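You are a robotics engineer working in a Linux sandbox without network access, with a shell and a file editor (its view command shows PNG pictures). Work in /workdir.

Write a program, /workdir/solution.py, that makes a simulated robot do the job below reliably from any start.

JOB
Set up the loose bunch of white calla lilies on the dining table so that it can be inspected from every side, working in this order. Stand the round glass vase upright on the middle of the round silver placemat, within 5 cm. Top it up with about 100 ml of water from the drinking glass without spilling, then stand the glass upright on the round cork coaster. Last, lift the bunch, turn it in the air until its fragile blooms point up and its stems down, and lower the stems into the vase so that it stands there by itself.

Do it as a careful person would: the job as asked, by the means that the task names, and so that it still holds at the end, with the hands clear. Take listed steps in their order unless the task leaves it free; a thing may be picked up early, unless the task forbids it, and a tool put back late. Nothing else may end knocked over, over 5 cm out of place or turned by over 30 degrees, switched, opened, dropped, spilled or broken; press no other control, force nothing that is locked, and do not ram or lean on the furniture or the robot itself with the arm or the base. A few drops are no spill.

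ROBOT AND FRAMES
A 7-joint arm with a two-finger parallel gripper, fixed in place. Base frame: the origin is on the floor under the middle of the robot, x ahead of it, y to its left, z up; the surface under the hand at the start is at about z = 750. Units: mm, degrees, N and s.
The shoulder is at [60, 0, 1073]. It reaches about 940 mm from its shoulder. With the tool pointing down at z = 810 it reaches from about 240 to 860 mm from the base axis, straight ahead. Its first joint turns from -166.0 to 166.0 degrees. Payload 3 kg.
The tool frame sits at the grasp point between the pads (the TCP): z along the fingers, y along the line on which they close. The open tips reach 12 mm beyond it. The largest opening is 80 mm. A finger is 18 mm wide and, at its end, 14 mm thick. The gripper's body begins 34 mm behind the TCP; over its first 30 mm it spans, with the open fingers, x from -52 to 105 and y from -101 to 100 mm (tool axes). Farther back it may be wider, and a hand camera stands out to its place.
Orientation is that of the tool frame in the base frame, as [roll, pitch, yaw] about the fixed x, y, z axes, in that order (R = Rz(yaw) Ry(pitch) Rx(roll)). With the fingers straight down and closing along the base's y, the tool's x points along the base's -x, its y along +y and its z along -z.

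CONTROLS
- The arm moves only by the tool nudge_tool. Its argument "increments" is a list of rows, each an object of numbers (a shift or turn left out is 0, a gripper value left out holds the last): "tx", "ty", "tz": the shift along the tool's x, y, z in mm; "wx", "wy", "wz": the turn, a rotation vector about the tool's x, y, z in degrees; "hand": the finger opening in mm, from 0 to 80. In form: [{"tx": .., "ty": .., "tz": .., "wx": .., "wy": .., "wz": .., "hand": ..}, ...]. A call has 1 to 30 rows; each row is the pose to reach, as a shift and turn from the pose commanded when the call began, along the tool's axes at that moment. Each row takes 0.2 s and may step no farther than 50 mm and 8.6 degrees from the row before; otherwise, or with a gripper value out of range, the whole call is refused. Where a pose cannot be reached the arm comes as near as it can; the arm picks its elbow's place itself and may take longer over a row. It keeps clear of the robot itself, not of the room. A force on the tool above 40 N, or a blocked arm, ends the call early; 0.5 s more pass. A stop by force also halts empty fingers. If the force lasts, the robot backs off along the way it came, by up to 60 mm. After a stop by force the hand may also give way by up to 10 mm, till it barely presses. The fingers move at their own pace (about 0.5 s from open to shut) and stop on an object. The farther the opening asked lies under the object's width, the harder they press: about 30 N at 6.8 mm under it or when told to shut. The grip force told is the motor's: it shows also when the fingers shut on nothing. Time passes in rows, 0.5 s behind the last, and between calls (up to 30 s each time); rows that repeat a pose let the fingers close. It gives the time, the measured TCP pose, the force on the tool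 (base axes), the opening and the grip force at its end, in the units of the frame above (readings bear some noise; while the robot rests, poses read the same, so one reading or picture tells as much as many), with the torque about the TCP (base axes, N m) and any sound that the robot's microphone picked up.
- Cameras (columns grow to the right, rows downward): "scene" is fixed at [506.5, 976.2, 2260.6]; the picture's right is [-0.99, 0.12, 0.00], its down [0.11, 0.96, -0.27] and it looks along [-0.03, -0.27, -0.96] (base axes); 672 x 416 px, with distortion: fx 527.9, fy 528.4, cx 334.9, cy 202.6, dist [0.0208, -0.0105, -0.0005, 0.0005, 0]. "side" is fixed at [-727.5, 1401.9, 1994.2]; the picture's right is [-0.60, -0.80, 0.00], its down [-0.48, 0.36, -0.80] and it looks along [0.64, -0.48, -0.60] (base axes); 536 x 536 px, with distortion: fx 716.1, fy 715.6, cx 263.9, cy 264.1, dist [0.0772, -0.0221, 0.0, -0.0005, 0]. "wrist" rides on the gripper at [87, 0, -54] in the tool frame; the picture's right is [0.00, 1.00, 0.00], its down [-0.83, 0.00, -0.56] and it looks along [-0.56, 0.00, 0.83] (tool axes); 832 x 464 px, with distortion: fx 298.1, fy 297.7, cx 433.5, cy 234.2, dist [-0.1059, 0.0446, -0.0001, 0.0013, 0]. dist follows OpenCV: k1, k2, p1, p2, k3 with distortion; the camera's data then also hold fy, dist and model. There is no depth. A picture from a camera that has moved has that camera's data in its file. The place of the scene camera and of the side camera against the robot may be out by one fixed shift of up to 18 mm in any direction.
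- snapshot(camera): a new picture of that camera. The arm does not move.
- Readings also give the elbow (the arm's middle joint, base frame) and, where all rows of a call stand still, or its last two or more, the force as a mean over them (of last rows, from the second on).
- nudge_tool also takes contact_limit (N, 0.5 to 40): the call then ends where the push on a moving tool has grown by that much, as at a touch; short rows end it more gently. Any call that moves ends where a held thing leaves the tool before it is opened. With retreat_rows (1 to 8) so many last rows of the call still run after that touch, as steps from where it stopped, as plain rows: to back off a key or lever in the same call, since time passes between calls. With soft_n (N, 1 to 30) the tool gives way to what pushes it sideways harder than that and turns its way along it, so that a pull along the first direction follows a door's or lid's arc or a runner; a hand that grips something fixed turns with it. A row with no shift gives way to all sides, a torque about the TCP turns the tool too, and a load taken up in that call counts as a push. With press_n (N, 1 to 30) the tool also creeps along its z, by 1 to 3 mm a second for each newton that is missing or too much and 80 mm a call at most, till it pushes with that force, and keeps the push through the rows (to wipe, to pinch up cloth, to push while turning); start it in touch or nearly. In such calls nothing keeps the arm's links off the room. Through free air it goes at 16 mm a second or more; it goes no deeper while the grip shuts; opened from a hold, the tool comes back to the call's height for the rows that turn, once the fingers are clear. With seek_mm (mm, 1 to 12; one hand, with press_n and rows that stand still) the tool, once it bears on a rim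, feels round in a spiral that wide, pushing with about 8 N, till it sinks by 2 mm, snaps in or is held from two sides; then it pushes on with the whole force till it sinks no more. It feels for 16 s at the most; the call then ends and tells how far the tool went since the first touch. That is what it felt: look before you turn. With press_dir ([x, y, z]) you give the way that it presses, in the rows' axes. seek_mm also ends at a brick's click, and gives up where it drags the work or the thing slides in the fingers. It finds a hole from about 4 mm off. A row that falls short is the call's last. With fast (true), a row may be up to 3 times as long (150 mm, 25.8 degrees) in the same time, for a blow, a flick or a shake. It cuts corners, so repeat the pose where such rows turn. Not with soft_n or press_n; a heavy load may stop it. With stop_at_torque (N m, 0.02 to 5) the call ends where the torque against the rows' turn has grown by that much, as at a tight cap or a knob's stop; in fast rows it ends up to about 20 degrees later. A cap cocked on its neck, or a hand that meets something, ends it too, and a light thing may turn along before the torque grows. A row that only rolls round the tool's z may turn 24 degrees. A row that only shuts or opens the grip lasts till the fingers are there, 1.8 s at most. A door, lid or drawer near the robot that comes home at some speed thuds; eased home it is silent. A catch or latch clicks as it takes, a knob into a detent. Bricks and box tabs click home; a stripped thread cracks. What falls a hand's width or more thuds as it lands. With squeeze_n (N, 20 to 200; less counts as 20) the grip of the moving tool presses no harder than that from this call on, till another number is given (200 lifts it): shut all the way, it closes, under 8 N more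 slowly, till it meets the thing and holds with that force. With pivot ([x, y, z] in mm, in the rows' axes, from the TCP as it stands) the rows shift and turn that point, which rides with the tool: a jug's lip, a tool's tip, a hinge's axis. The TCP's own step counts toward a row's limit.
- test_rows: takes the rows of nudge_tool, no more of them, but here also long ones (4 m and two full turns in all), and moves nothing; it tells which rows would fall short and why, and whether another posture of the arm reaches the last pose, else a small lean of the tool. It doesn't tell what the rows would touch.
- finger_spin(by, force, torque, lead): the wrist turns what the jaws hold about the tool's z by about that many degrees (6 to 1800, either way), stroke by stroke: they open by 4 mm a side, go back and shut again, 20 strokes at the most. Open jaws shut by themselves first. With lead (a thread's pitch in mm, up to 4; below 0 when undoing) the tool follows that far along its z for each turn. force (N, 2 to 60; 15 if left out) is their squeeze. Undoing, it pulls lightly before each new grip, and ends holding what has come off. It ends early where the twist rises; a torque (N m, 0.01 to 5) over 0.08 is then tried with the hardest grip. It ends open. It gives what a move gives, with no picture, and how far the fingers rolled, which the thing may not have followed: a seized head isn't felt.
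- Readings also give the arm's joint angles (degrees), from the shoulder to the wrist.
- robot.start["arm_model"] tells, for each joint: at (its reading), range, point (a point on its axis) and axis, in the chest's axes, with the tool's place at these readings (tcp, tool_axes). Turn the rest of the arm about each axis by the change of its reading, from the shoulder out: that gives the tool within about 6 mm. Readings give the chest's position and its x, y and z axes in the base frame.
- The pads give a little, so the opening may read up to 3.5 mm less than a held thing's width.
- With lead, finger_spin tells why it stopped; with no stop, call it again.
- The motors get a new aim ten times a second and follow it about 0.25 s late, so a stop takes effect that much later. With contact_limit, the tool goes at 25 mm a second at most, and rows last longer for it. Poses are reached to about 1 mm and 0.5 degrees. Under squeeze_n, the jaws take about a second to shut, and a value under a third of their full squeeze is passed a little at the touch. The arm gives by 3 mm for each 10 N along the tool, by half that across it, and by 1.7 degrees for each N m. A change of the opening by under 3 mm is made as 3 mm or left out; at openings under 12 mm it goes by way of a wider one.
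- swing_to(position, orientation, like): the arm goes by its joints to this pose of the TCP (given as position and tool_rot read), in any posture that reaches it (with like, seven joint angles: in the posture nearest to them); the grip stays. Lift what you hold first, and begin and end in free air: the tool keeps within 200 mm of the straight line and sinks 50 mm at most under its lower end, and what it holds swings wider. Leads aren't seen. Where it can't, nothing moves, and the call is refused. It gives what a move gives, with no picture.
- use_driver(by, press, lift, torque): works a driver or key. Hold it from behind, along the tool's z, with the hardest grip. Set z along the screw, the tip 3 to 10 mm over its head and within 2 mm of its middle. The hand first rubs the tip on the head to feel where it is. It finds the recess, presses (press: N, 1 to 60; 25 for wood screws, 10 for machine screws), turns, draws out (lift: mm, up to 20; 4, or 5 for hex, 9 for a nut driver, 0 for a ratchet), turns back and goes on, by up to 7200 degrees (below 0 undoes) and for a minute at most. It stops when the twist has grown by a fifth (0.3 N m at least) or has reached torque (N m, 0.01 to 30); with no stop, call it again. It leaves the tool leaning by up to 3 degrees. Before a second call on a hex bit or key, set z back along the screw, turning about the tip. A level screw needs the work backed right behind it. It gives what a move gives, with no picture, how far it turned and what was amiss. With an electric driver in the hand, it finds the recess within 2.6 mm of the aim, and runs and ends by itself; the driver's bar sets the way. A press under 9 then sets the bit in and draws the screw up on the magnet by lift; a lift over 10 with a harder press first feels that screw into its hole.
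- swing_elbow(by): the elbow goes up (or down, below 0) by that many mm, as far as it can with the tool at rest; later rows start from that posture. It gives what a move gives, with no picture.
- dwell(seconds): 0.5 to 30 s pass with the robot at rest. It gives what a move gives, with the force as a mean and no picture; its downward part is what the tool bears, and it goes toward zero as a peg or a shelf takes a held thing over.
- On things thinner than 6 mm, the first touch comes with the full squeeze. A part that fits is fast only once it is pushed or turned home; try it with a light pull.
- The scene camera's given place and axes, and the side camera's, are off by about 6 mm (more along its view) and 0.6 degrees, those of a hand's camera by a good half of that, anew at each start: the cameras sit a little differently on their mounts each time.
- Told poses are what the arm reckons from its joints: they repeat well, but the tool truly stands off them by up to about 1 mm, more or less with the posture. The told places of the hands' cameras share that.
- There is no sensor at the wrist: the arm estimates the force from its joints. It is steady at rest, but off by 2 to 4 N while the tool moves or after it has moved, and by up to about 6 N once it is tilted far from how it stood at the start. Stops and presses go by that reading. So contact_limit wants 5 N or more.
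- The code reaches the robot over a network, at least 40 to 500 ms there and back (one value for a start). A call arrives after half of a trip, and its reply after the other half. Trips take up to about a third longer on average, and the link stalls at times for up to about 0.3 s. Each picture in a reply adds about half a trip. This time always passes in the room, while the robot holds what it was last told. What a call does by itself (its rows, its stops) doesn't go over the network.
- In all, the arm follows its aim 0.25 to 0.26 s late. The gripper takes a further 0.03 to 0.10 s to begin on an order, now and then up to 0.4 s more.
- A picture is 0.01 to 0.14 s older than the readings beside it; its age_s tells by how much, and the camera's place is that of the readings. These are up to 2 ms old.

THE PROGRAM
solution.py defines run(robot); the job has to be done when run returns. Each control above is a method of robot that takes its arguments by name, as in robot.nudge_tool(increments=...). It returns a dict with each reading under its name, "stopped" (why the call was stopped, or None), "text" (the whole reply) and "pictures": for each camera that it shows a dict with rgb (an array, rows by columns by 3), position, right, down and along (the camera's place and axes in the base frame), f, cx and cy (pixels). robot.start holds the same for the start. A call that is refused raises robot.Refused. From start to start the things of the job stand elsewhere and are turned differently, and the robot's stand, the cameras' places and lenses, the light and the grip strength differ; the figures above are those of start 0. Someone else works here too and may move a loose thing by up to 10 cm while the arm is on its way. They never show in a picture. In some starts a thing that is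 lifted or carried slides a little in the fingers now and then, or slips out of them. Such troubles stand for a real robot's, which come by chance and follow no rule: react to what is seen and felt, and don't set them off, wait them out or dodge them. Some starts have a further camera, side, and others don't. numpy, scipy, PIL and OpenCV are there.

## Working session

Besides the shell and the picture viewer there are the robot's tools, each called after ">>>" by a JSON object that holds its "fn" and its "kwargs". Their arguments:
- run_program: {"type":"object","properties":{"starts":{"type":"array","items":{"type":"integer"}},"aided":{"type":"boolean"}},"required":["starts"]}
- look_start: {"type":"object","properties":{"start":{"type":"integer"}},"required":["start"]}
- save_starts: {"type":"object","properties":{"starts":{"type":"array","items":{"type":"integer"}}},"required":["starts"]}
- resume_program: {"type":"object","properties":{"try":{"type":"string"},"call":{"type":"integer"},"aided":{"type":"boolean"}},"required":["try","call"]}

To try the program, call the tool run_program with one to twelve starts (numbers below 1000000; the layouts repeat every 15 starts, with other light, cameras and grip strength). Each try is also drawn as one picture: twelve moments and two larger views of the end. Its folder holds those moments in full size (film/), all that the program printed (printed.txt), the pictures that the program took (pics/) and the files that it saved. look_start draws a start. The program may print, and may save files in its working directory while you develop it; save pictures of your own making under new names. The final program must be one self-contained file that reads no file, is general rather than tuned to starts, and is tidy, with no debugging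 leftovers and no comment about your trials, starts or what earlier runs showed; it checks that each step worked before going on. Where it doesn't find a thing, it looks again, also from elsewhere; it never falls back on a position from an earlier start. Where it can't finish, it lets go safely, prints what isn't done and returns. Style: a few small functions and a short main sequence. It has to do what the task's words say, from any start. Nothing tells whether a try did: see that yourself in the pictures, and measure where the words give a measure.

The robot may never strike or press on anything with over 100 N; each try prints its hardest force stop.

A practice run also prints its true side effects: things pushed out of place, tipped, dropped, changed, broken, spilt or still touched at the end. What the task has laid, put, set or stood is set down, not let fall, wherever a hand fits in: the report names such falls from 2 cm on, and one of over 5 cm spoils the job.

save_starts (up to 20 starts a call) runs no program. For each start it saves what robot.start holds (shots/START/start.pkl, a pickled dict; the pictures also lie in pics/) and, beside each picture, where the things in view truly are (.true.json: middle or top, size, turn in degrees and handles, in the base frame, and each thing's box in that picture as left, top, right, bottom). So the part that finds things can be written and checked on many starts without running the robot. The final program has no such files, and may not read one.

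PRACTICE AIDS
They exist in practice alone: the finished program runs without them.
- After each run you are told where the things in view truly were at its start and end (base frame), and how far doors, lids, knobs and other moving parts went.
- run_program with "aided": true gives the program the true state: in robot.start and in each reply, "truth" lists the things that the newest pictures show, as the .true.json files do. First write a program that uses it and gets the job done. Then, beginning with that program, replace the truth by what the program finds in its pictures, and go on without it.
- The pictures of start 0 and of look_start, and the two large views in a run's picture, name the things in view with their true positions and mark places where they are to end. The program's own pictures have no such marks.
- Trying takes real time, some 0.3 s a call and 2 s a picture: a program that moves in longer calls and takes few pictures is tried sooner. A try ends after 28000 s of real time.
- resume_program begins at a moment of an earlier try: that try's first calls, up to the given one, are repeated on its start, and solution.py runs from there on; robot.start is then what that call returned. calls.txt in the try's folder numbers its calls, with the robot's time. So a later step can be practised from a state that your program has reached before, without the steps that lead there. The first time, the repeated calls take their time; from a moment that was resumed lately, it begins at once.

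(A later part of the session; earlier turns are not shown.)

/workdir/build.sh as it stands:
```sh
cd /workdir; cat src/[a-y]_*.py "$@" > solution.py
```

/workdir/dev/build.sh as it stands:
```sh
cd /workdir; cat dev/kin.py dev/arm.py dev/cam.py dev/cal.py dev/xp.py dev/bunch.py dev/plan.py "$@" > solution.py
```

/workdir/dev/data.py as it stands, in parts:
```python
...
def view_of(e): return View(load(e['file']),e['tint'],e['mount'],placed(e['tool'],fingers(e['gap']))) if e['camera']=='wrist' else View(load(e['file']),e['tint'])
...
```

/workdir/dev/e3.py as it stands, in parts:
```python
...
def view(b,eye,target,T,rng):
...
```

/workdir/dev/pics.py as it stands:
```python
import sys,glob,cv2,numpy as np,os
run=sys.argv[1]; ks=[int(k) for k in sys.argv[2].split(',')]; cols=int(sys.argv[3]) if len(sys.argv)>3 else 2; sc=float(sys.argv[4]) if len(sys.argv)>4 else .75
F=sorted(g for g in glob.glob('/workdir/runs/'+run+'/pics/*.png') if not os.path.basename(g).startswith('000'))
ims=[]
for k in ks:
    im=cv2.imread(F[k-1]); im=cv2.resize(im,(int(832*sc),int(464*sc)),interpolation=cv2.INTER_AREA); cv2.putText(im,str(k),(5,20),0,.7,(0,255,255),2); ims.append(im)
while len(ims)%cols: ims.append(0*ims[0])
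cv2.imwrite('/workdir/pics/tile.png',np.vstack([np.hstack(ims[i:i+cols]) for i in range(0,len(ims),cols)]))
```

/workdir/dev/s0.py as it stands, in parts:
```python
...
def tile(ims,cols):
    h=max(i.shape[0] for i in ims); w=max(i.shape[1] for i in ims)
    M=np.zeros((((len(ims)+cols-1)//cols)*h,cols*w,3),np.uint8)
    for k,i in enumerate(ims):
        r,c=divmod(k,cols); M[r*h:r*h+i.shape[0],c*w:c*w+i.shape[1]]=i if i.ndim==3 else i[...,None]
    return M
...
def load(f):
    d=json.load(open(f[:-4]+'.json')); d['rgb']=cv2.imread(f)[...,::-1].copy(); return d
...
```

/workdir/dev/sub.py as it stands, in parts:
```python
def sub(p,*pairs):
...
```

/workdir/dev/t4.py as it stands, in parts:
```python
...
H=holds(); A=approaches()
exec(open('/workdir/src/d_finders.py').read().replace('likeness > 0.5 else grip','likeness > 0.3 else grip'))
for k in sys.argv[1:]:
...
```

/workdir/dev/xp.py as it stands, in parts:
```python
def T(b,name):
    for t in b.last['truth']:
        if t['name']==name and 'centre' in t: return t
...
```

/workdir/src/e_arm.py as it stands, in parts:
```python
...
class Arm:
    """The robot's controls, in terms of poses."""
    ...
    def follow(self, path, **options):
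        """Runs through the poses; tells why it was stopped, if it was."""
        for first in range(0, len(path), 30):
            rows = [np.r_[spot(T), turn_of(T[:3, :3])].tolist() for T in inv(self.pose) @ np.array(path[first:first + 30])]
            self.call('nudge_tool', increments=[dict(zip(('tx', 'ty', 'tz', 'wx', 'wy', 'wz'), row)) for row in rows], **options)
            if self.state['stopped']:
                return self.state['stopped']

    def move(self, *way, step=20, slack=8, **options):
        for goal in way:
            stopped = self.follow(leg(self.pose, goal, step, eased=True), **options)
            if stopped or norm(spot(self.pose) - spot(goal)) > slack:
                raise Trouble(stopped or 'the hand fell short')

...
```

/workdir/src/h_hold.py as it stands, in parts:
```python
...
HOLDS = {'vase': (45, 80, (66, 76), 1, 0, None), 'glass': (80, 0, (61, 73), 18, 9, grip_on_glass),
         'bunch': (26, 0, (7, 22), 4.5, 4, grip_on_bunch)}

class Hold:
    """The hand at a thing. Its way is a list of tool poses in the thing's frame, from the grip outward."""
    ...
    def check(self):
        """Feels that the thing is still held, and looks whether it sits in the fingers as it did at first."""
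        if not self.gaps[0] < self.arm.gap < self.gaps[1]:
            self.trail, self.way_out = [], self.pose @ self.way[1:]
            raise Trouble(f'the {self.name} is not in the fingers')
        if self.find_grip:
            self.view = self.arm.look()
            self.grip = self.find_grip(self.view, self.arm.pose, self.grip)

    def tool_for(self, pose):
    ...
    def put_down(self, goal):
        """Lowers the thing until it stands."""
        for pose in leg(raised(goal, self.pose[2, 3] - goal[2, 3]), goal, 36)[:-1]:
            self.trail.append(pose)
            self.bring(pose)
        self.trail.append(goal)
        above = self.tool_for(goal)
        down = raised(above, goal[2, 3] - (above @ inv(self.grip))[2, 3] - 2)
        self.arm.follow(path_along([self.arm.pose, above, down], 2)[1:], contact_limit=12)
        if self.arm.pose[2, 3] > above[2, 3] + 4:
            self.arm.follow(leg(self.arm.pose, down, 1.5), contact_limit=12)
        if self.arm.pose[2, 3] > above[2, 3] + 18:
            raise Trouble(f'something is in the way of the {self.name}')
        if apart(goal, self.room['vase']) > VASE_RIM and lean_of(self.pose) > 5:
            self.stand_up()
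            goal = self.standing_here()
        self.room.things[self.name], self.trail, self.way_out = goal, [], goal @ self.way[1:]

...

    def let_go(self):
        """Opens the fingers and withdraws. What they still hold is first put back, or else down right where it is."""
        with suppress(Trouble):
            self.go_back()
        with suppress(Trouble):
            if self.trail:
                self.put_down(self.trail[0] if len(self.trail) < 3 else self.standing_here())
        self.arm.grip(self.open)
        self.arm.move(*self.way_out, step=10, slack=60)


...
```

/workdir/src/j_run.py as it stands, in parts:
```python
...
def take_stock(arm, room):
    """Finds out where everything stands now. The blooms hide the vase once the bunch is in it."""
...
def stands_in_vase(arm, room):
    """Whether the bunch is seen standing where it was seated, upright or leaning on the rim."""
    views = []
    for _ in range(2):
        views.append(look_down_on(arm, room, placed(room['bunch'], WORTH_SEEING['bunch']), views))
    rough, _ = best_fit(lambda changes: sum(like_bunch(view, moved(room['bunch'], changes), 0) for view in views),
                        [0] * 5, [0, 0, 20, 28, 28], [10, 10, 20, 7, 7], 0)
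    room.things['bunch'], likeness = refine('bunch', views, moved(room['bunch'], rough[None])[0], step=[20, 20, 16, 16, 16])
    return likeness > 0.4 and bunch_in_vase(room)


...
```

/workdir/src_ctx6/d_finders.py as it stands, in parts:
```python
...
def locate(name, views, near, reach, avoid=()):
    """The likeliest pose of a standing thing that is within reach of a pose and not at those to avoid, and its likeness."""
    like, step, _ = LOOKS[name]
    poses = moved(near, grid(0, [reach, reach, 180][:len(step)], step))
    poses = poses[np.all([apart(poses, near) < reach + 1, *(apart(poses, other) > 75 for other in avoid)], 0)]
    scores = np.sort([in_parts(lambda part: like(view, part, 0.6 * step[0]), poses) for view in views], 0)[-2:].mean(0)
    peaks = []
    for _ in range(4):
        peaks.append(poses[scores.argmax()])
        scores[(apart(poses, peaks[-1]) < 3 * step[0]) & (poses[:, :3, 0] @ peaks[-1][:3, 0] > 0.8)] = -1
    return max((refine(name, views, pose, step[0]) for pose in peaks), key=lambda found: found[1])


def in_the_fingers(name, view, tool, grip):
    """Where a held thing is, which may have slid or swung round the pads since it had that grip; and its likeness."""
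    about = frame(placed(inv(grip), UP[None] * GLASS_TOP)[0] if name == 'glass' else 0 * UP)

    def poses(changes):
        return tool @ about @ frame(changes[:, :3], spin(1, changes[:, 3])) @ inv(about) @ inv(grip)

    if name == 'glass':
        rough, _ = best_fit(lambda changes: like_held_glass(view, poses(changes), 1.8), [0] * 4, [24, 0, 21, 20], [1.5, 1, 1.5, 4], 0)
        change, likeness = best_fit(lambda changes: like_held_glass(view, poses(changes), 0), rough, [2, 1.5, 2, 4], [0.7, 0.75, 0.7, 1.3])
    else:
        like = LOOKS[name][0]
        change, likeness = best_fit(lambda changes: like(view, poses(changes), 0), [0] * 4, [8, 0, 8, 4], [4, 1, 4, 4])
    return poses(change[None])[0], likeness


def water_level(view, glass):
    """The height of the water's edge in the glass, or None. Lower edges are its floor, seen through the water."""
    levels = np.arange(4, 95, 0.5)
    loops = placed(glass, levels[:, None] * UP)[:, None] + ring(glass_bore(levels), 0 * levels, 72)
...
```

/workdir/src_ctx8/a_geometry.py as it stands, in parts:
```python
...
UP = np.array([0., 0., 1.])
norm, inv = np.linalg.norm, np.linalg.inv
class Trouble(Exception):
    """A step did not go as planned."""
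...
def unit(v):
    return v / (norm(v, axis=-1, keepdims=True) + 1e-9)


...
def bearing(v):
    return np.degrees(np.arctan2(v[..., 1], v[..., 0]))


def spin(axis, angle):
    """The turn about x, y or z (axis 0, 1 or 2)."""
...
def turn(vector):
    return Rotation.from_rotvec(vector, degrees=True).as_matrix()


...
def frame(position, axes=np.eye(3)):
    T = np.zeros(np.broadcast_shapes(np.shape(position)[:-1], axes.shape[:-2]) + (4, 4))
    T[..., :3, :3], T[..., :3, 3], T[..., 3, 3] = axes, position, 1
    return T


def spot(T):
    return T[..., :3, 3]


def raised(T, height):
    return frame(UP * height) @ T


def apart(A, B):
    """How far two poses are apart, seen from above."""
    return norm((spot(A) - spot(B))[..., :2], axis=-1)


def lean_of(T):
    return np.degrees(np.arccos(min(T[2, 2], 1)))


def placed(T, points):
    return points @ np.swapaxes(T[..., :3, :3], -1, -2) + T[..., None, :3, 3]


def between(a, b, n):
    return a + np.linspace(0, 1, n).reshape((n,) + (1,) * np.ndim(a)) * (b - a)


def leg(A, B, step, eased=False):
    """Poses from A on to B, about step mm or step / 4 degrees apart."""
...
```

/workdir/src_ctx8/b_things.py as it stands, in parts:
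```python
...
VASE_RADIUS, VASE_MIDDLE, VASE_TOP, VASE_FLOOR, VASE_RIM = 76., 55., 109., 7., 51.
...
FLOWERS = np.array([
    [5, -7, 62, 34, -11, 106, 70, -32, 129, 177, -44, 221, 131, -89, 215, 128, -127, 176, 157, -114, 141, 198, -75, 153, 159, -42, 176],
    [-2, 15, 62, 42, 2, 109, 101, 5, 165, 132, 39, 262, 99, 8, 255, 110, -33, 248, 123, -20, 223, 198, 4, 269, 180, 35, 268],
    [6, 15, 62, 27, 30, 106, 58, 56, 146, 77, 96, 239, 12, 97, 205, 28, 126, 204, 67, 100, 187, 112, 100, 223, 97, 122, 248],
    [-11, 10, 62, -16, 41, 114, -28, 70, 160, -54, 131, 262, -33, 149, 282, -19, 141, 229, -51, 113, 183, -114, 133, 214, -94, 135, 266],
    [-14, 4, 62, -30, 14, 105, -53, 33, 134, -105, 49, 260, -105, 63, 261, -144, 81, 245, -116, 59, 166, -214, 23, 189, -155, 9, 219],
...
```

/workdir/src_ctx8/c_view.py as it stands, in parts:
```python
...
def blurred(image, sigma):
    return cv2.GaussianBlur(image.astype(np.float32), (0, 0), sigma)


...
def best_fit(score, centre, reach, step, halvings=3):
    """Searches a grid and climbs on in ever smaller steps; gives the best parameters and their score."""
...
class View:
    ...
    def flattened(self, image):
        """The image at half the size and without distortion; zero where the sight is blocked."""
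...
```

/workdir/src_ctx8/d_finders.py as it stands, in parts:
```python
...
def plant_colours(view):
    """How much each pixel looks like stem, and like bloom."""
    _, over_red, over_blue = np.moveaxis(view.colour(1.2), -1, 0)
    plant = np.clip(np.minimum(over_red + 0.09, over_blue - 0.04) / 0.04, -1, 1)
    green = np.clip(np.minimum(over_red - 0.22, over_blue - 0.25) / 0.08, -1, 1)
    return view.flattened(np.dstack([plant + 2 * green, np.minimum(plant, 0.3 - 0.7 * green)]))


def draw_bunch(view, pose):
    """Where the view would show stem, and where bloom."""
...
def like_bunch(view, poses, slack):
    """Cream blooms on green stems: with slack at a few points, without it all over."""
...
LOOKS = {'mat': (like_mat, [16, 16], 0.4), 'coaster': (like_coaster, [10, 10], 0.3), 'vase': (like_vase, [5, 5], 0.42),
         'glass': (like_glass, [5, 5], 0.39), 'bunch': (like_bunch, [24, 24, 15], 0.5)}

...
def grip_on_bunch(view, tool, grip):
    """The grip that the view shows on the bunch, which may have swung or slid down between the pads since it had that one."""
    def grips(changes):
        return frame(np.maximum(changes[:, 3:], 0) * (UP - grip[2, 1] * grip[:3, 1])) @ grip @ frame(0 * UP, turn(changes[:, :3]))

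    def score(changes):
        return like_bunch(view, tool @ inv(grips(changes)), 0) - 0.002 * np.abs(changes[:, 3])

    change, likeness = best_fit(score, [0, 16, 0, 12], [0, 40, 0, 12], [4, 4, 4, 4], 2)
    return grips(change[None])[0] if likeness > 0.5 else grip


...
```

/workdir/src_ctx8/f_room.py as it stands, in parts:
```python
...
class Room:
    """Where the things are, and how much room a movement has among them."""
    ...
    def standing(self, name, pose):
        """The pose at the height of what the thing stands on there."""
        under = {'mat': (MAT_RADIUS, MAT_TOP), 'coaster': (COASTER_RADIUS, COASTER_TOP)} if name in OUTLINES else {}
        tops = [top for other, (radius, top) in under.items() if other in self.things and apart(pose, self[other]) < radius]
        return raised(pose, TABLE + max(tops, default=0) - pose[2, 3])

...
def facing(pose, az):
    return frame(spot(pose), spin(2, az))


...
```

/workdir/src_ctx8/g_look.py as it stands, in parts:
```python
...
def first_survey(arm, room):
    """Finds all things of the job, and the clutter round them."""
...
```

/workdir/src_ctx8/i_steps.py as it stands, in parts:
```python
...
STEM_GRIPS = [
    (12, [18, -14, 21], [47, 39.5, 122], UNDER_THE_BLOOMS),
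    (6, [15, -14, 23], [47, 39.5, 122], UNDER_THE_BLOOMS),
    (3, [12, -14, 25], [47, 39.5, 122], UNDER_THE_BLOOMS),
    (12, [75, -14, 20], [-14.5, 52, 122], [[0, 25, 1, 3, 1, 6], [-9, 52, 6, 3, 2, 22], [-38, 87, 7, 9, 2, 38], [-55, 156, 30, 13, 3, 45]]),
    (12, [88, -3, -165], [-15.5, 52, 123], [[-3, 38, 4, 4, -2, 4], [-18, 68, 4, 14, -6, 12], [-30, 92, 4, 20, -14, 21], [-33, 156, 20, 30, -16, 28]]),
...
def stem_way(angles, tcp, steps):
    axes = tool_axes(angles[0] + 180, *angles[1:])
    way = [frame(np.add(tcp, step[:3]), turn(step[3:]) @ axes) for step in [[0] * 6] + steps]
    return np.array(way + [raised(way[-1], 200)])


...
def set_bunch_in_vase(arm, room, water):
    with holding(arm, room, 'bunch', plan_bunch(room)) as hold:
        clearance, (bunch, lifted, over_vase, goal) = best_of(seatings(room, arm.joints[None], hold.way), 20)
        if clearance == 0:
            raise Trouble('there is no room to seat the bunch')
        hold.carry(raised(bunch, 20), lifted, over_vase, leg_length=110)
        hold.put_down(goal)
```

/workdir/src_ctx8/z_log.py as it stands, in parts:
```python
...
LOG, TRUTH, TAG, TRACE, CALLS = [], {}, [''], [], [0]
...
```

```bash
cd /workdir && python3 - <<'EOF'
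exec(open('/workdir/dev/sub.py').read())
sub('d_finders.py',
('''    """How much each pixel looks like stem, and like bloom."""''','''    """How much each pixel looks like stem, and like bloom. A wide area of the blooms' colour is a wall."""'''),
("""    return view.flattened(np.dstack([plant + 2 * green, np.minimum(plant, 0.3 - 0.7 * green)]))
""","""    stem, bloom = view.flattened(plant + 2 * green), view.flattened(np.minimum(plant, 0.3 - 0.7 * green))
    return np.dstack([stem, bloom - (bloom != 0) * np.maximum(blurred(bloom, 30), 0) ** 2])
"""),
("[24, 24, 15], 0.5)}","[24, 24, 15], 0.45)}"),
("if likeness > 0.5 else grip","if likeness > 0.3 else grip"))
sub('j_run.py',("likeness > 0.4 and","likeness > 0.35 and"))
sub('h_hold.py',
("(7, 22), 4.5, 4,","(7, 22), 6.5, 4,"),
(("        if apart(goal, self.room['vase']) > VASE_RIM and lean_of","    def let_go"),'''        for _ in range(4):
            if apart(goal, self.room['vase']) > VASE_RIM and lean_of(self.pose) > 5:
                self.stand_up(goal)
        self.room.things[self.name], self.trail, self.way_out = goal, [], goal @ self.way[1:]

    def stand_up(self, goal):
        """Presses the foot of a leaning thing on the table and draws its top over it, then sets it on the goal anew."""
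        for _ in range(6):
            tool, pose = self.arm.pose, self.pose
            if lean_of(pose) < 3 or apart(pose, goal) > 45:
                break
            axis = unit(np.cross(pose[:3, 2], UP))
            edge = spot(pose) + 25 * np.cross(pose[:3, 2], axis)
            arc = edge + turn(between(0 * axis, min(lean_of(pose), 12) * axis, 16)) @ (spot(tool) - edge)
            self.arm.follow(frame(arc, tool[:3, :3]), press_n=15, press_dir=(-tool[2, :3]).tolist())
            self.check()
        shifted = goal @ inv(self.standing_here()) @ self.arm.pose
        self.arm.move(raised(self.arm.pose, 12), raised(shifted, 12), step=8)
        self.arm.follow(leg(self.arm.pose, shifted, 2), contact_limit=12)
        self.check()

    def standing_here(self):
        return self.room.standing(self.name, facing(self.pose, bearing(self.pose[:3, 0])))

'''))
EOF
cat > /tmp/probe3.py <<'EOF'

def _run(robot):
    warnings.simplefilter('ignore')
    arm = Arm(robot); arm.tints['wrist'] = TINT; arm.mount_errors = [MOUNT] * 5
    room = Room(np.array([.3, 1, 0]), THINGS); TAG[0] = 'bunch'
    hold = Hold(arm, room, 'bunch', stem_way(*STEM_GRIPS[GRIP][1:]))
    hold.trail = [room['bunch'], raised(room['bunch'], 20), raised(room['bunch'], 78)]
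    hold.check(); hold.check()
    hold.let_go()
    first_survey(arm, room)
    for k in range(3):
        try:
            set_bunch_in_vase(arm, room, None); break
        except Trouble as t:
            print('trouble', t)
        take_stock(arm, room)
    take_stock(arm, room)
EOF
cat > /tmp/par49.py <<'EOF'
TINT, MOUNT, GRIP = np.array([-0.00513848, -0.02073225]), np.array([-1.85, 0.9, -3.5]), 0
THINGS = dict(mat=frame([516, 484, 750.]), coaster=frame([33, 465, 750.]), vase=frame([516, 448, 752.]), glass=frame([33, 465, 756.]), bunch=frame([299, 842, 750.], spin(2, -90)) @ frame([13, -1, 0]))
EOF
cat > /tmp/par22.py <<'EOF'
TINT, MOUNT, GRIP = np.array([-0.09216996192932128, 0.04472104072570801]), np.array([3.7, 0.75, -3.0]), 0
THINGS = dict(mat=frame([516, 484, 750.]), coaster=frame([30, 477, 750.]), vase=frame([511, 450, 752.]), glass=frame([27, 478, 756.]), bunch=frame([299, 842, 750.], spin(2, -90)) @ frame([13, -1, 0]))
EOF
sh build.sh src/z_log.py /tmp/probe3.py /tmp/par49.py; grep "held bunch" runs/043_start22/trace.txt | cut -c1-200
```

```text
   held bunch t 410 call 210 pic 86 [ 47.   39.5 122. ] swing [ 4. -3.  0.] tilt 2.0 low -2 N 28.1 | true 0 -3.0 err [-1.  1. -3.]
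   held bunch t 414 call 212 pic 87 [ 47.   39.5 122. ] swing [ 4. -2. -0.] tilt 0.7 low 22 N 27.7 | true 2 14.0 err [-0.  1. -1.]
   held bunch t 417 call 214 pic 88 [ 44.9  45.6 138.5] swing [ -3.8 -53.8 -25.2] tilt 58.1 low 74 N 28.3 | true 57 -148.0 err [-1. -2. -1.]
   held bunch t 425 call 216 pic 89 [ 44.9  45.6 138.5] swing [ -4.  -52.9 -25.1] tilt 53.7 low 47 N 28.1 | true 53 -164.0 err [-2. -1.  0.]
   held bunch t 428 call 218 pic 90 [ 44.9  45.6 138.5] swing [ -4.  -52.9 -25.1] tilt 53.9 low 53 N 27.8 | true 54 -159.0 err [-2. -1.  1.]
   held bunch t 438 call 221 pic 91 [ 44.5  45.9 139.1] swing [-14.7 -40.1  -2.9] tilt 38.5 low 18 N 27.8 | true 39 -146.0 err [-4. -1.  0.]
   held bunch t 443 call 223 pic 92 [ 44.5  45.9 139.1] swing [-18.9 -29.2  -1.1] tilt 29.2 low 12 N 28.1 | true 29 -111.0 err [-3.  1. -2.]
```

>>> {"fn": "resume_program", "kwargs": {"try": "045_start49", "call": 187, "aided": true}}

```text
start 49: the program ran to its end; ended at 438 s after 102 calls; force stops 0; side effects: none; picture: runs/047_start49/film.png
truly, at the start (base frame, mm): glass vase middle [210.0, 500.0, 805.0], turned -90.0 degrees; round placemat middle [516.0, 484.0, 751.0], turned -90.0 degrees; drinking glass middle [199.0, 349.0, 805.0], turned -82.0 degrees; cork coaster middle [33.0, 465.0, 753.0], turned -82.0 degrees; calla lily bunch middle [299.0, 842.0, 903.0], turned -90.0 degrees; glass vase top [210.0, 500.0, 757.0], turned -90.0 degrees
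truly, at the end (base frame, mm): glass vase middle [516.0, 448.0, 806.0], turned -119.0 degrees; round placemat middle [516.0, 484.0, 751.0], turned -90.0 degrees; drinking glass middle [34.0, 465.0, 811.0], turned -81.0 degrees; cork coaster middle [33.0, 465.0, 753.0], turned -82.0 degrees; calla lily bunch middle [514.0, 459.0, 911.0], turned -67.0 degrees; glass vase top [516.0, 448.0, 759.0], turned -119.0 degrees; notebook middle [-140.0, 680.0, 756.0], turned -170.0 degrees; pen middle [-120.0, 535.0, 755.0], turned 12.0 degrees; mobile phone middle [-150.0, 425.0, 754.0], turned -159.0 degrees; USB stick middle [-150.0, 850.0, 754.0], turned -90.0 degrees; dial middle [-140.0, 310.0, 798.0], turned to 0.0 degrees (shut 0.0, open 355.0); clicker next button middle [-150.0, 920.0, 768.0], slid to -0.0 (shut 0.0, open 2.0)
truly, parts that move: dial turns from 0 (shut) to 355 (open) degrees: 0 at the start, 0 to 0 on the way, 0 at the end; escape key slides from 0 (shut) to 2 (open) mm: -0 at the start, -0 to -0 on the way, -0 at the end; grave key slides from 0 (shut) to 2 (open) mm: -0 at the start, -0 to -0 on the way, -0 at the end; dim key slides from 0 (shut) to 2 (open) mm: -0 at the start, -0 to -0 on the way, -0 at the end; 1 key slides from 0 (shut) to 2 (open) mm: -0 at the start, -0 to -0 on the way, -0 at the end; tab key slides from 0 (shut) to 2 (open) mm: -0 at the start, -0 to -0 on the way, -0 at the end; bright key slides from 0 (shut) to 2 (open) mm: -0 at the start, -0 to -0 on the way, -0 at the end; 2 key slides from 0 (shut) to 2 (open) mm: -0 at the start, -0 to -0 on the way, -0 at the end
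water [] slip {'bunch': '0mm 9°'} pics 37
```

```bash
cd /workdir && grep -v "refine\|locate" runs/047_start49/trace.txt | cut -c1-190
```

```text
   held bunch t 275 call 1 pic 1 [ 45.8  42.2 129.9] swing [  1. -45.  -2.] tilt 41.4 low 65 N 32.7 | true 41 -107.0 err [ 1. -3.  2.]
   held bunch t 275 call 2 pic 2 [ 45.8  42.2 129.9] swing [  1. -45.  -2.] tilt 41.4 low 65 N 32.7 | true 41 -107.0 err [ 1. -3.  3.]
   held bunch t 281 call 4 pic 3 [ 45.8  42.2 129.9] swing [  1.4 -45.   -1.1] tilt 37.9 low 43 N 33.1 | true 38 -118.0 err [ 1. -3.  4.]
   held bunch t 282 call 6 pic 4 [ 45.8  42.2 129.9] swing [  1.4 -46.   -1. ] tilt 38.8 low 45 N 32.5 | true 37 -117.0 err [ 1. -3.  2.]
STOP bunch 286.6 stopped in row 18: the force on the tool changed by as much as was asked; the commanded po [302. 877. 908.] [-2.6, 0.0, 4.3]
   held bunch t 290 call 9 pic 5 [ 45.8  42.2 129.9] swing [  3.  -36.9   0.3] tilt 28.9 low 16 N 33.0 | true 27 -105.0 err [ 3. -4.  0.]
   held bunch t 295 call 11 pic 6 [ 45.8  42.2 129.9] swing [  4.9 -25.9   2.6] tilt 17.9 low 9 N 33.3 | true 16 -64.0 err [ 4. -6.  0.]
   held bunch t 299 call 13 pic 7 [ 45.8  42.2 129.9] swing [  6.3 -14.9   2.8] tilt 6.7 low 2 N 33.4 | true 5 -21.0 err [ 5. -6. -2.]
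   held bunch t 303 call 15 pic 8 [ 45.8  42.2 129.9] swing [ 5.2 -9.9  0.7] tilt 2.3 low -3 N 32.8 | true 0 -5.0 err [ 6. -5. -4.]
   held bunch t 308 call 19 pic 9 [ 45.8  42.2 129.9] swing [  5.1 -12.   -0.2] tilt 3.8 low -1 N 32.7 | true 2 -10.0 err [ 5. -7. -2.]
bunch put_down t 308.2 az -90 off [-1.   5.4  2.4] [-0.1, 0.5, 7.8]
survey t 332.6 pic 12 ma -3,-1 co 2,-1 va 0,-2 gl -2,-2 cpu 1
survey t 340.0 pic 14 bu -1,-1 1° cpu 1
travel t 350.1 best 9.4 az -92 grip [ 47.  40. 122.] [  0.   1.  62. 129. 152.  39.  44.]
  again pic 16 bu -1,-1 1°
  again pic 17 bu -1,-1 1°
  again pic 18 bu -2,0 1°
  again pic 19 bu -2,0 0°
  again pic 20 bu -1,-1 1°
   held bunch t 367 call 58 pic 21 [ 47.   39.5 122. ] swing [ 5. -3.  2.] tilt 1.0 low -1 N 33.1 | true 0 -4.0 err [-1. -2. -1.]
  best_of 5.7 cpu 1
   held bunch t 370 call 60 pic 22 [ 47.   39.5 122. ] swing [ 5. -3.  2.] tilt 0.7 low 21 N 32.4 | true 0 18.0 err [-1. -1. -1.]
   held bunch t 372 call 62 pic 23 [ 47.   39.5 122. ] swing [ 6.9 -7.1  1.1] tilt 3.6 low 76 N 32.8 | true 3 59.0 err [-1. -2.  0.]
   held bunch t 375 call 64 pic 24 [ 47.   39.5 122. ] swing [ 6.9 -7.1  1.1] tilt 2.5 low 141 N 32.8 | true 2 128.0 err [-1. -2.  1.]
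   held bunch t 378 call 66 pic 25 [ 47.   39.5 122. ] swing [ 6.9 -7.1  1.1] tilt 2.4 low 140 N 32.5 | true 2 128.0 err [-1. -2.  1.]
   held bunch t 381 call 68 pic 26 [ 47.   39.5 122. ] swing [ 6.9 -7.1  1.1] tilt 2.7 low 141 N 33.0 | true 2 127.0 err [-1. -2.  0.]
   held bunch t 385 call 70 pic 27 [ 47.   39.5 122. ] swing [ 6.9 -7.1  1.1] tilt 2.6 low 141 N 33.0 | true 2 128.0 err [-0. -2.  1.]
   held bunch t 388 call 72 pic 28 [ 47.   39.5 122. ] swing [ 6.9 -6.1  1.1] tilt 1.3 low 143 N 32.4 | true 2 130.0 err [ 0. -2.  1.]
   held bunch t 391 call 74 pic 29 [ 47.   39.5 122. ] swing [ 6.9 -7.1  1.1] tilt 3.0 low 142 N 32.3 | true 3 126.0 err [ 0. -2.  1.]
   held bunch t 394 call 76 pic 30 [ 47.   39.5 122. ] swing [ 6.9 -7.1  1.1] tilt 2.8 low 112 N 33.4 | true 2 97.0 err [ 0. -2.  1.]
   held bunch t 396 call 78 pic 31 [ 47.   39.5 122. ] swing [ 6.9 -7.1  1.1] tilt 2.4 low 79 N 32.9 | true 2 66.0 err [ 0. -2.  0.]
   held bunch t 398 call 80 pic 32 [ 47.   39.5 122. ] swing [ 6.9 -6.1  1.1] tilt 1.5 low 47 N 32.9 | true 2 33.0 err [ 1. -2.  2.]
bunch put_down t 403.9 az -67 off [2.7 4.4 3.2] [-0.5, -1.2, 10.5]
swing off [-15.  -0.  15.   0.   1.  -0.  -1.]
in vase True [521. 446. 759.] lean 1
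swing off [-6. -0.  6.  0. -2. -0.  1.]
survey t 438.2 pic 37 ma -4,-1 co -1,-1 gl -1,-1 cpu 1
```

```bash
cd /workdir && sh build.sh src/z_log.py /tmp/probe3.py /tmp/par22.py; sed -n 211,216p runs/043_start22/calls.txt; tail -n +2 runs/043_start22/trace.txt | grep "survey" | head -4;  grep "vase" runs/043_start22/trace.txt | grep survey | head
```

```text
211 413.6 s nudge_tool
212 414.1 s snapshot
213 417.2 s nudge_tool
214 417.7 s snapshot
215 425.4 s nudge_tool
216 425.9 s snapshot
survey t 16.1 pic 8 ma -1,-1 co 0,1 va -2,1 gl -1,-0 cpu 6
survey t 27.3 pic 11 bu -1,-1 0° cpu 3
survey t 92.9 pic 17 ma 0,0 co 0,1 va 1,1 gl -1,-1 cpu 1
survey t 128.4 pic 23 bu -1,-0 -0° cpu 10
```

>>> {"fn": "resume_program", "kwargs": {"try": "043_start22", "call": 213, "aided": true}}

```text
start 22: the program crashed; ended at 516 s after 46 calls; force stops 0; side effects: none; picture: runs/048_start22/film.png
truly, at the start (base frame, mm): glass vase middle [210.0, 500.0, 805.0], turned -90.0 degrees; round placemat middle [516.0, 484.0, 751.0], turned -90.0 degrees; drinking glass middle [58.0, 333.0, 805.0], turned -18.0 degrees; cork coaster middle [30.0, 477.0, 753.0], turned -11.0 degrees; calla lily bunch middle [299.0, 842.0, 903.0], turned -90.0 degrees; glass vase top [210.0, 500.0, 757.0], turned -90.0 degrees
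truly, at the end (base frame, mm): glass vase middle [512.0, 449.0, 806.0], turned -118.0 degrees; round placemat middle [516.0, 484.0, 751.0], turned -90.0 degrees; drinking glass middle [31.0, 478.0, 811.0], turned -25.0 degrees; cork coaster middle [30.0, 477.0, 753.0], turned -11.0 degrees; calla lily bunch middle [26.0, 807.0, 862.0], turned -65.0 degrees; glass vase top [512.0, 449.0, 759.0], turned -118.0 degrees; pen middle [-120.0, 535.0, 755.0], turned 12.0 degrees; dial middle [-140.0, 310.0, 798.0], turned to 0.0 degrees (shut 0.0, open 355.0); mobile phone middle [-150.0, 425.0, 754.0], turned -159.0 degrees; kitchen timer middle [-140.0, 310.0, 767.0], turned 180.0 degrees
truly, parts that move: dial turns from 0 (shut) to 355 (open) degrees: 0 at the start, 0 to 0 on the way, 0 at the end; escape key slides from 0 (shut) to 2 (open) mm: -0 at the start, -0 to -0 on the way, -0 at the end; grave key slides from 0 (shut) to 2 (open) mm: -0 at the start, -0 to -0 on the way, -0 at the end; dim key slides from 0 (shut) to 2 (open) mm: -0 at the start, -0 to -0 on the way, -0 at the end; 1 key slides from 0 (shut) to 2 (open) mm: -0 at the start, -0 to -0 on the way, -0 at the end; tab key slides from 0 (shut) to 2 (open) mm: -0 at the start, -0 to -0 on the way, -0 at the end; bright key slides from 0 (shut) to 2 (open) mm: -0 at the start, -0 to -0 on the way, -0 at the end; 2 key slides from 0 (shut) to 2 (open) mm: -0 at the start, -0 to -0 on the way, -0 at the end
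Traceback (most recent call last):
  File "solution.py", line 1409, in run
    _run(Spy(robot)); print('water', WATER, 'slip', SLIP, 'pics', len(LOG))
    ~~~~^^^^^^^^^^^^
  File "solution.py", line 1421, in _run
    first_survey(arm, room)
    ~~~~~~~~~~~~^^^^^^^^^^^
  File "solution.py", line 924, in first_survey
    survey(arm, room, 'bunch')
    ~~~~~~^^^^^^^^^^^^^^^^^^^^
  File "solution.py", line 1384, in g
    t = time.process_time(); r = f(*a, **k); after(r, time.process_time() - t, *a); return r
                                 ~^^^^^^^^^
  File "solution.py", line 905, in survey
    raise Trouble(f'the {missing[0]} is not to be seen standing anywhere')
<run_path>.Trouble: the bunch is not to be seen standing anywhere
```

```bash
cd /workdir && grep -v "refine\|locate" runs/048_start22/trace.txt | cut -c1-190
```

```text
   held bunch t 417 call 1 pic 1 [ 44.7  44.9 137.8] swing [ -4. -54. -26.] tilt 58.7 low 76 N 27.9 | true 57 -148.0 err [-0. -1. -0.]
   held bunch t 417 call 2 pic 2 [ 44.3  45.2 138.5] swing [ -3.7 -53.  -25. ] tilt 57.3 low 73 N 27.9 | true 57 -148.0 err [-1. -2.  0.]
   held bunch t 426 call 4 pic 3 [ 44.3  45.2 138.5] swing [ -3.7 -53.  -25. ] tilt 53.8 low 48 N 28.4 | true 53 -164.0 err [-2. -2.  0.]
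   held bunch t 428 call 6 pic 4 [ 44.3  45.2 138.5] swing [ -4.7 -53.2 -24.5] tilt 53.9 low 53 N 27.8 | true 53 -159.0 err [-2. -2. -0.]
STOP bunch 433.5 stopped in row 17: the force on the tool changed by as much as was asked; the commanded po [244. 880. 911.] [2.1, 0.1, -1.5]
   held bunch t 438 call 9 pic 5 [ 44.3  45.2 138.5] swing [ -4.7 -53.2 -24.5] tilt 54.1 low 29 N 28.1 | true 40 -148.0 err [ -1. -14. -17.]
   held bunch t 443 call 11 pic 6 [ 44.3  45.2 138.5] swing [ -4.7 -53.2 -24.5] tilt 54.0 low 24 N 27.6 | true 31 -108.0 err [  3. -17. -34.]
survey t 459.8 pic 9 ma -4,0 co 2,0 va 1,-0 gl -1,1 cpu 1
```

```bash
cd /workdir && python3 dev/pics.py 048_start22 2,4,5,6 2 0.75; cat runs/048_start22/calls.txt | head -20; ls runs/048_start22/film
```

```text
1 0.3 s snapshot
2 1.3 s snapshot
3 2.0 s snapshot
4 2.9 s snapshot
5 3.9 s snapshot
6 8.0 s swing_to
7 8.4 s snapshot
8 11.1 s swing_to
9 11.6 s snapshot
10 16.1 s swing_to
11 16.6 s snapshot
12 18.4 s snapshot
13 22.2 s swing_to
14 22.8 s snapshot
15 25.4 s swing_to
16 27.3 s swing_to
17 27.9 s snapshot
18 30.2 s snapshot
19 33.0 s swing_to
20 35.0 s swing_to
00_0s.png
01_27s.png
02_57s.png
03_83s.png
04_110s.png
05_140s.png
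06_180s.png
07_229s.png
08_291s.png
09_363s.png
10_448s.png
11_516s.png
```

View /workdir/pics/tile.png

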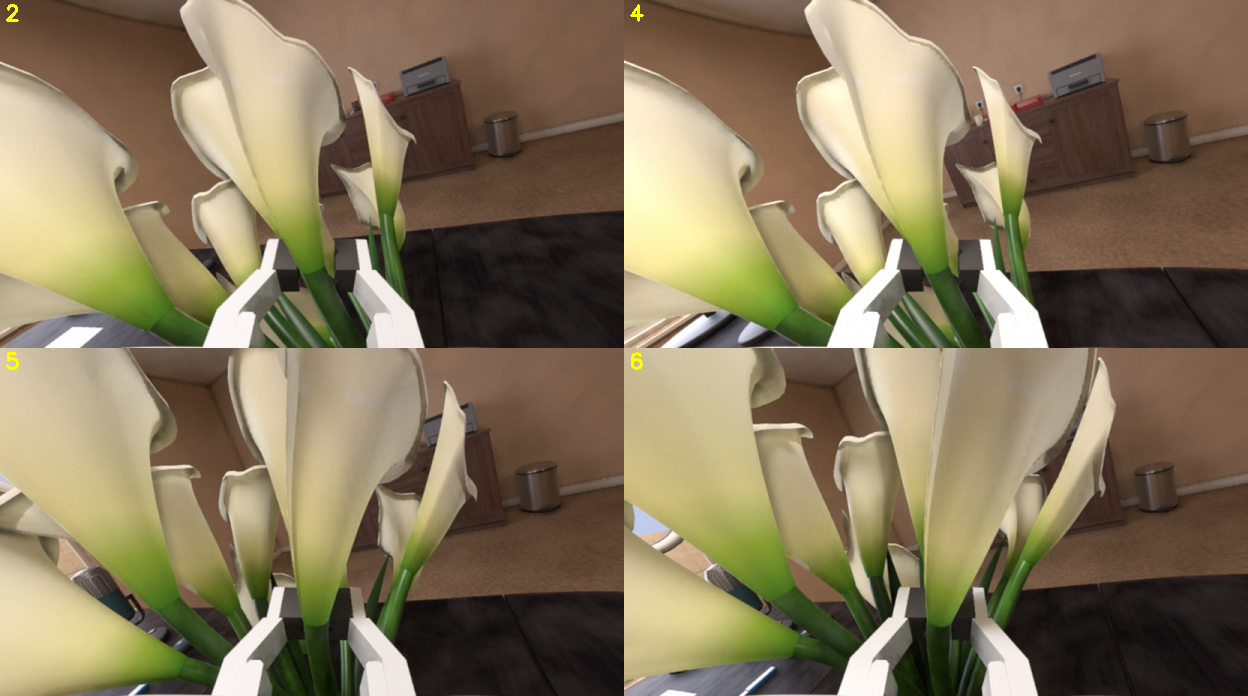

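```bash
cd /workdir && export OMP_NUM_THREADS=1 OPENBLAS_NUM_THREADS=1 && cat > dev/t5.py <<'EOF'
exec(open('/workdir/dev/data.py').read())
def probe_views(run,tint,mount):
    f='/workdir/runs/'+run; L=pickle.load(open(f+'/log.pkl','rb')); F=sorted(glob.glob(f+'/pics/*.png'))
    F=[g for g in F if not os.path.basename(g).startswith('000')][-len(L):]
    for g,e in zip(F,L): e.update(file=g,mount=np.array(mount),tint=np.array(tint),tool=frame(e['p'],Rotation.from_euler('xyz',e['rot'],degrees=True).as_matrix()))
    return L
if __name__=='__main__':
  L=probe_views(sys.argv[1],[-0.0922,0.0447],[3.7,0.75,-3.0]); g=stem_way(*STEM_GRIPS[0][1:])[0]; ims=[]
  for e in L[:int(sys.argv[2])]:
    v=view_of(e); tool=e['tool']
    def grips(c): return frame(np.maximum(c[:, 3:4], -50) * (UP - g[2, 1] * g[:3, 1])) @ g @ frame(0 * UP, turn(c[:, :3])) @ frame(c[:,4:5]*UP)
    c,s=best_fit(lambda c: like_bunch(v,tool@inv(grips(c)),0),[0,16,0,8,0],[0,40,0,12,0],[4,4,4,4,3],2)
    g=grips(c[None])[0]; pose=tool@inv(g); T=e['truth']['bunch']
    stem=placed(inv(g),between(FLOWERS[2,1],FLOWERS[2,2],5))
    print('%.2f'%s,e['gap'],'tcp',spot(g).round(),'lean %.0f'%lean_of(pose),T['tilt'],'err',(placed(pose,np.array([[-13,1,153]]))[0]-T['centre']).round(),'stem in tool',stem.round().tolist())
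    im=cv2.resize(v.rgb[...,::-1],(416,232)); d=draw_bunch(v,pose)
    for k,col in enumerate([(0,0,255),(255,0,0)]): im[cv2.morphologyEx(d[...,k],cv2.MORPH_GRADIENT,np.ones((2,2)))>0]=col
    ims.append(cv2.resize(im,None,fx=1.3,fy=1.3))
  cv2.imwrite('/workdir/pics/tile.png',tile(ims,3))
EOF
python3 dev/t5.py 048_start22 6; grep -c . runs/048_start22/calls.txt; sed -n 212,232p runs/048_start22/calls.txt
```

```text
0.73 15.7 tcp [ 43.  45. 138.] lean 58 57 err [-1. -3.  1.] stem in tool [[-26.0, 19.0, -22.0], [-15.0, 13.0, -16.0], [-4.0, 6.0, -10.0], [8.0, -0.0, -4.0], [19.0, -7.0, 2.0]]
0.74 15.7 tcp [ 43.  45. 138.] lean 58 57 err [-1. -3.  1.] stem in tool [[-26.0, 19.0, -22.0], [-14.0, 13.0, -16.0], [-3.0, 6.0, -10.0], [8.0, -0.0, -4.0], [19.0, -7.0, 2.0]]
0.73 15.7 tcp [ 43.  45. 138.] lean 55 53 err [-1. -3.  1.] stem in tool [[-26.0, 19.0, -22.0], [-15.0, 13.0, -16.0], [-3.0, 6.0, -10.0], [8.0, -0.0, -4.0], [19.0, -7.0, 2.0]]
0.73 15.4 tcp [ 43.  44. 137.] lean 55 53 err [-1. -2.  1.] stem in tool [[-24.0, 19.0, -21.0], [-13.0, 13.0, -15.0], [-2.0, 6.0, -9.0], [9.0, -1.0, -3.0], [20.0, -7.0, 3.0]]
0.31 10.4 tcp [ 39.  55. 151.] lean 24 40 err [1. 6. 4.] stem in tool [[-50.0, 9.0, -13.0], [-37.0, 4.0, -14.0], [-23.0, -1.0, -15.0], [-10.0, -6.0, -15.0], [3.0, -11.0, -16.0]]
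0.64 9.2 tcp [ 38.  43. 133.] lean 32 31 err [-0. -2.  2.] stem in tool [[-30.0, -0.0, -11.0], [-16.0, -1.0, -9.0], [-2.0, -1.0, -8.0], [12.0, -2.0, -7.0], [26.0, -3.0, -5.0]]
259
212 414.1 s snapshot
213 417.2 s nudge_tool
214 417.7 s snapshot
215 418.9 s snapshot
216 426.1 s nudge_tool
217 426.6 s snapshot
218 428.2 s nudge_tool
219 428.7 s snapshot
220 433.5 s nudge_tool
221 437.7 s nudge_tool
222 438.2 s snapshot
223 443.0 s nudge_tool
224 443.5 s snapshot
225 445.6 s nudge_tool
226 447.4 s nudge_tool
227 447.9 s snapshot
228 451.2 s swing_to
229 453.2 s swing_to
230 455.2 s swing_to
231 455.7 s snapshot
232 457.9 s swing_to
```

View /workdir/pics/tile.png

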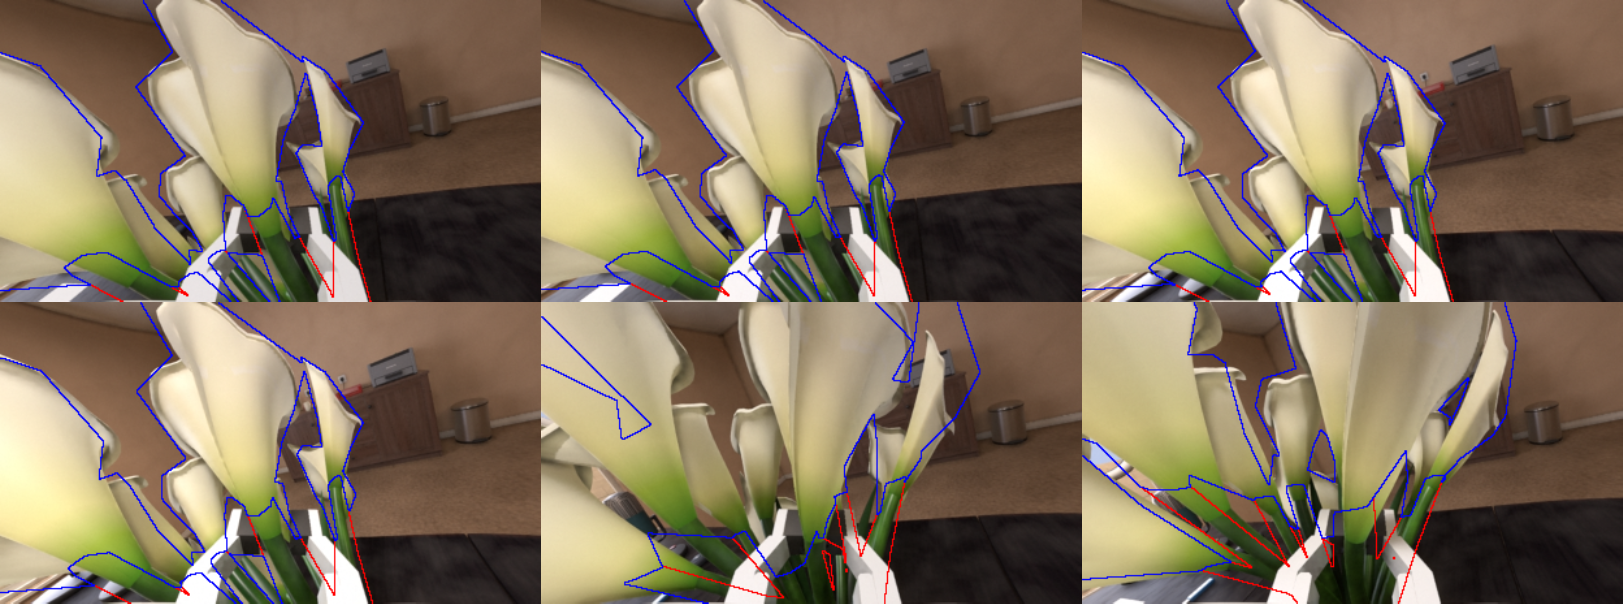

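```bash
cd /workdir && export OMP_NUM_THREADS=1 OPENBLAS_NUM_THREADS=1 && python3 - <<'EOF'
exec(open('/workdir/dev/sub.py').read())
sub('d_finders.py',
("""    change, likeness = best_fit(score, [0, 16, 0, 12], [0, 40, 0, 12], [4, 4, 4, 4], 2)
""","""    searches = ([0, 16, 0, 12], [0, 40, 0, 12], [4, 4, 4, 4], 2), (0, [24, 24, 24, 0], [8, 8, 8, 4], 3)
    change, likeness = max((best_fit(score, *search) for search in searches), key=lambda fit: fit[1])
"""))
sub('h_hold.py',
("""            raise Trouble(f'the {self.name} is not in the fingers')
        if self.find_grip:""","""            raise Trouble(f'the {self.name} is not in the fingers')
        self.look()

    def look(self):
        if self.find_grip:"""),
("""press_dir=(-tool[2, :3]).tolist())
            self.check()
        shifted""","""press_dir=(-tool[2, :3]).tolist())
            self.look()
        self.check()
        shifted"""))
EOF
cat > dev/t6.py <<'EOF'
exec(open('/workdir/dev/t5.py').read().rsplit("if __name__",1)[0])
L=probe_views(sys.argv[1],[-0.0922,0.0447],[3.7,0.75,-3.0]); g=stem_way(*STEM_GRIPS[0][1:])[0]
for e in L[:int(sys.argv[2])]:
    v=view_of(e); t=time.time(); g=grip_on_bunch(v,e['tool'],g); pose=e['tool']@inv(g); T=e['truth']['bunch']
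    print('%.2f'%like_bunch(v,pose[None],0)[0],e['gap'],'tcp',spot(g).round(),'lean %.0f'%lean_of(pose),T['tilt'],'err',(placed(pose,np.array([[-13,1,153]]))[0]-T['centre']).round(),'%.1fs'%(time.time()-t))
EOF
python3 dev/t6.py 048_start22 7; sh build.sh src/z_log.py /tmp/probe3.py /tmp/par22.py
```

```text
0.73 15.7 tcp [ 45.  45. 138.] lean 59 57 err [-0. -1. -0.] 0.8s
0.74 15.7 tcp [ 45.  45. 138.] lean 58 57 err [-1. -2. -0.] 0.4s
0.73 15.7 tcp [ 45.  45. 138.] lean 54 53 err [-2. -1.  0.] 0.4s
0.72 15.4 tcp [ 44.  45. 139.] lean 54 53 err [-2. -2. -1.] 0.5s
0.58 10.4 tcp [ 44.  45. 139.] lean 40 40 err [-3. -1. -1.] 0.6s
0.60 9.2 tcp [ 44.  45. 139.] lean 31 31 err [-5. -1. -1.] 0.6s
0.40 26.0 tcp [ 42.  49. 169.] lean 32 50 err [10.  3. -7.] 0.6s
```

>>> {"fn": "resume_program", "kwargs": {"try": "043_start22", "call": 213, "aided": true}}

```text
start 22: the program crashed; ended at 453 s after 15 calls; force stops 0; side effects: none; picture: runs/049_start22/film.png
truly, at the start (base frame, mm): glass vase middle [210.0, 500.0, 805.0], turned -90.0 degrees; round placemat middle [516.0, 484.0, 751.0], turned -90.0 degrees; drinking glass middle [58.0, 333.0, 805.0], turned -18.0 degrees; cork coaster middle [30.0, 477.0, 753.0], turned -11.0 degrees; calla lily bunch middle [299.0, 842.0, 903.0], turned -90.0 degrees; glass vase top [210.0, 500.0, 757.0], turned -90.0 degrees
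truly, at the end (base frame, mm): glass vase middle [513.0, 444.0, 806.0], turned -119.0 degrees; round placemat middle [516.0, 484.0, 751.0], turned -90.0 degrees; drinking glass middle [31.0, 478.0, 811.0], turned -25.0 degrees; cork coaster middle [30.0, 477.0, 753.0], turned -11.0 degrees; calla lily bunch middle [453.0, 644.0, 864.0], turned -127.0 degrees; glass vase top [513.0, 444.0, 759.0], turned -119.0 degrees; laptop lid middle [721.0, 755.0, 872.0], turned to 101.4 degrees (shut 0.0, open 105.0); escape key middle [706.0, 614.0, 766.0], slid to -0.0 (shut 0.0, open 2.0); grave key middle [721.0, 606.0, 766.0], slid to -0.0 (shut 0.0, open 2.0); dim key middle [716.0, 631.0, 765.0], slid to -0.0 (shut 0.0, open 2.0); 1 key middle [730.0, 622.0, 765.0], slid to -0.0 (shut 0.0, open 2.0); tab key middle [740.0, 600.0, 766.0], slid to -0.0 (shut 0.0, open 2.0); bright key middle [726.0, 649.0, 765.0], slid to -0.0 (shut 0.0, open 2.0); 2 key middle [740.0, 639.0, 765.0], slid to -0.0 (shut 0.0, open 2.0); caps lock key middle [758.0, 593.0, 765.0], slid to -0.0 (shut 0.0, open 2.0); Q key middle [752.0, 621.0, 765.0], slid to -0.0 (shut 0.0, open 2.0)
truly, parts that move: laptop lid turns from 0 (shut) to 105 (open) degrees: 101.6 at the start, 101.4 to 101.6 on the way, 101.4 at the end; escape key slides from 0 (shut) to 2 (open) mm: -0 at the start, -0 to -0 on the way, -0 at the end; dim key slides from 0 (shut) to 2 (open) mm: -0 at the start, -0 to -0 on the way, -0 at the end; clicker next button slides from 0 (shut) to 2 (open) mm: -0 at the start, -0 to -0 on the way, -0 at the end; clicker back button slides from 0 (shut) to 2 (open) mm: -0 at the start, -0 to -0 on the way, -0 at the end; bright key slides from 0 (shut) to 2 (open) mm: -0 at the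 start, -0 to -0 on the way, -0 at the end; grave key slides from 0 (shut) to 2 (open) mm: -0 at the start, -0 to -0 on the way, -0 at the end; mute key slides from 0 (shut) to 2 (open) mm: -0 at the start, -0 to -0 on the way, -0 at the end
STOP bunch 453.1 the held thing left the tool; the commanded pose is now the measured one [ 492.  525. 1065.] [7.0, -7.1, 6.0]
MOVED vase [ 1. -5.  0.] in bunch t 453.1 tcp [ 492.  525. 1065.] from [512.0, 449.0, 806.0] yaw -118.0 -119.0 pic 7
Traceback (most recent call last):
  File "solution.py", line 1414, in run
    _run(Spy(robot)); print('water', WATER, 'slip', SLIP, 'pics', len(LOG))
    ~~~~^^^^^^^^^^^^
  File "solution.py", line 1426, in _run
    first_survey(arm, room)
    ~~~~~~~~~~~~^^^^^^^^^^^
  File "solution.py", line 923, in first_survey
    survey(arm, room, 'mat', 'coaster', 'vase', 'glass')
    ~~~~~~^^^^^^^^^^^^^^^^^^^^^^^^^^^^^^^^^^^^^^^^^^^^^^
  File "solution.py", line 1389, in g
    t = time.process_time(); r = f(*a, **k); after(r, time.process_time() - t, *a); return r
                                 ~^^^^^^^^^
  File "solution.py", line 895, in survey
    views.append(look_down_on(arm, room, targets, views))
                 ~~~~~~~~~~~~^^^^^^^^^^^^^^^^^^^^^^^^^^^
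  File "solution.py", line 871, in look_down_on
    arm.swing(*stops)
    ~~~~~~~~~^^^^^^^^
  File "solution.py", line 673, in swing
    raise Trouble(self.state['stopped'])
<run_path>.Trouble: the held thing left the tool; the commanded pose is now the measured one
```

```bash
cd /workdir && grep -v "refine\|locate" runs/049_start22/trace.txt | cut -c1-190
```

```text
   held bunch t 417 call 1 pic 1 [ 44.7  44.9 137.8] swing [ -4. -54. -26.] tilt 58.7 low 76 N 27.9 | true 57 -148.0 err [-0. -1. -0.]
   held bunch t 417 call 2 pic 2 [ 44.5  45.  138.2] swing [ -3.5 -54.  -25.1] tilt 58.1 low 75 N 27.9 | true 57 -148.0 err [-1. -2. -0.]
   held bunch t 428 call 4 pic 3 [ 44.5  45.  138.2] swing [ -3.7 -53.  -25. ] tilt 53.6 low 47 N 28.4 | true 53 -164.0 err [-2. -1.  1.]
   held bunch t 430 call 6 pic 4 [ 44.5  45.  138.2] swing [ -5.1 -53.2 -25.5] tilt 54.8 low 53 N 28.3 | true 54 -160.0 err [-0. -2.  0.]
STOP bunch 435.9 stopped in row 18: the force on the tool changed by as much as was asked; the commanded po [242. 881. 911.] [0.9, -1.1, -2.2]
   held bunch t 440 call 10 pic 6 [ 44.2  45.4 138.9] swing [-18.8 -40.2  -2.4] tilt 40.1 low 19 N 27.8 | true 40 -149.0 err [-4. -1.  0.]
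STOP bunch 453.1 the held thing left the tool; the commanded pose is now the measured one [ 492.  525. 1065.] [7.0, -7.1, 6.0]
swing off [  3.  16.  12. -12.  19.  -6.  -7.]
MOVED vase [ 1. -5.  0.] in bunch t 453.1 tcp [ 492.  525. 1065.] from [512.0, 449.0, 806.0] yaw -118.0 -119.0 pic 7
```

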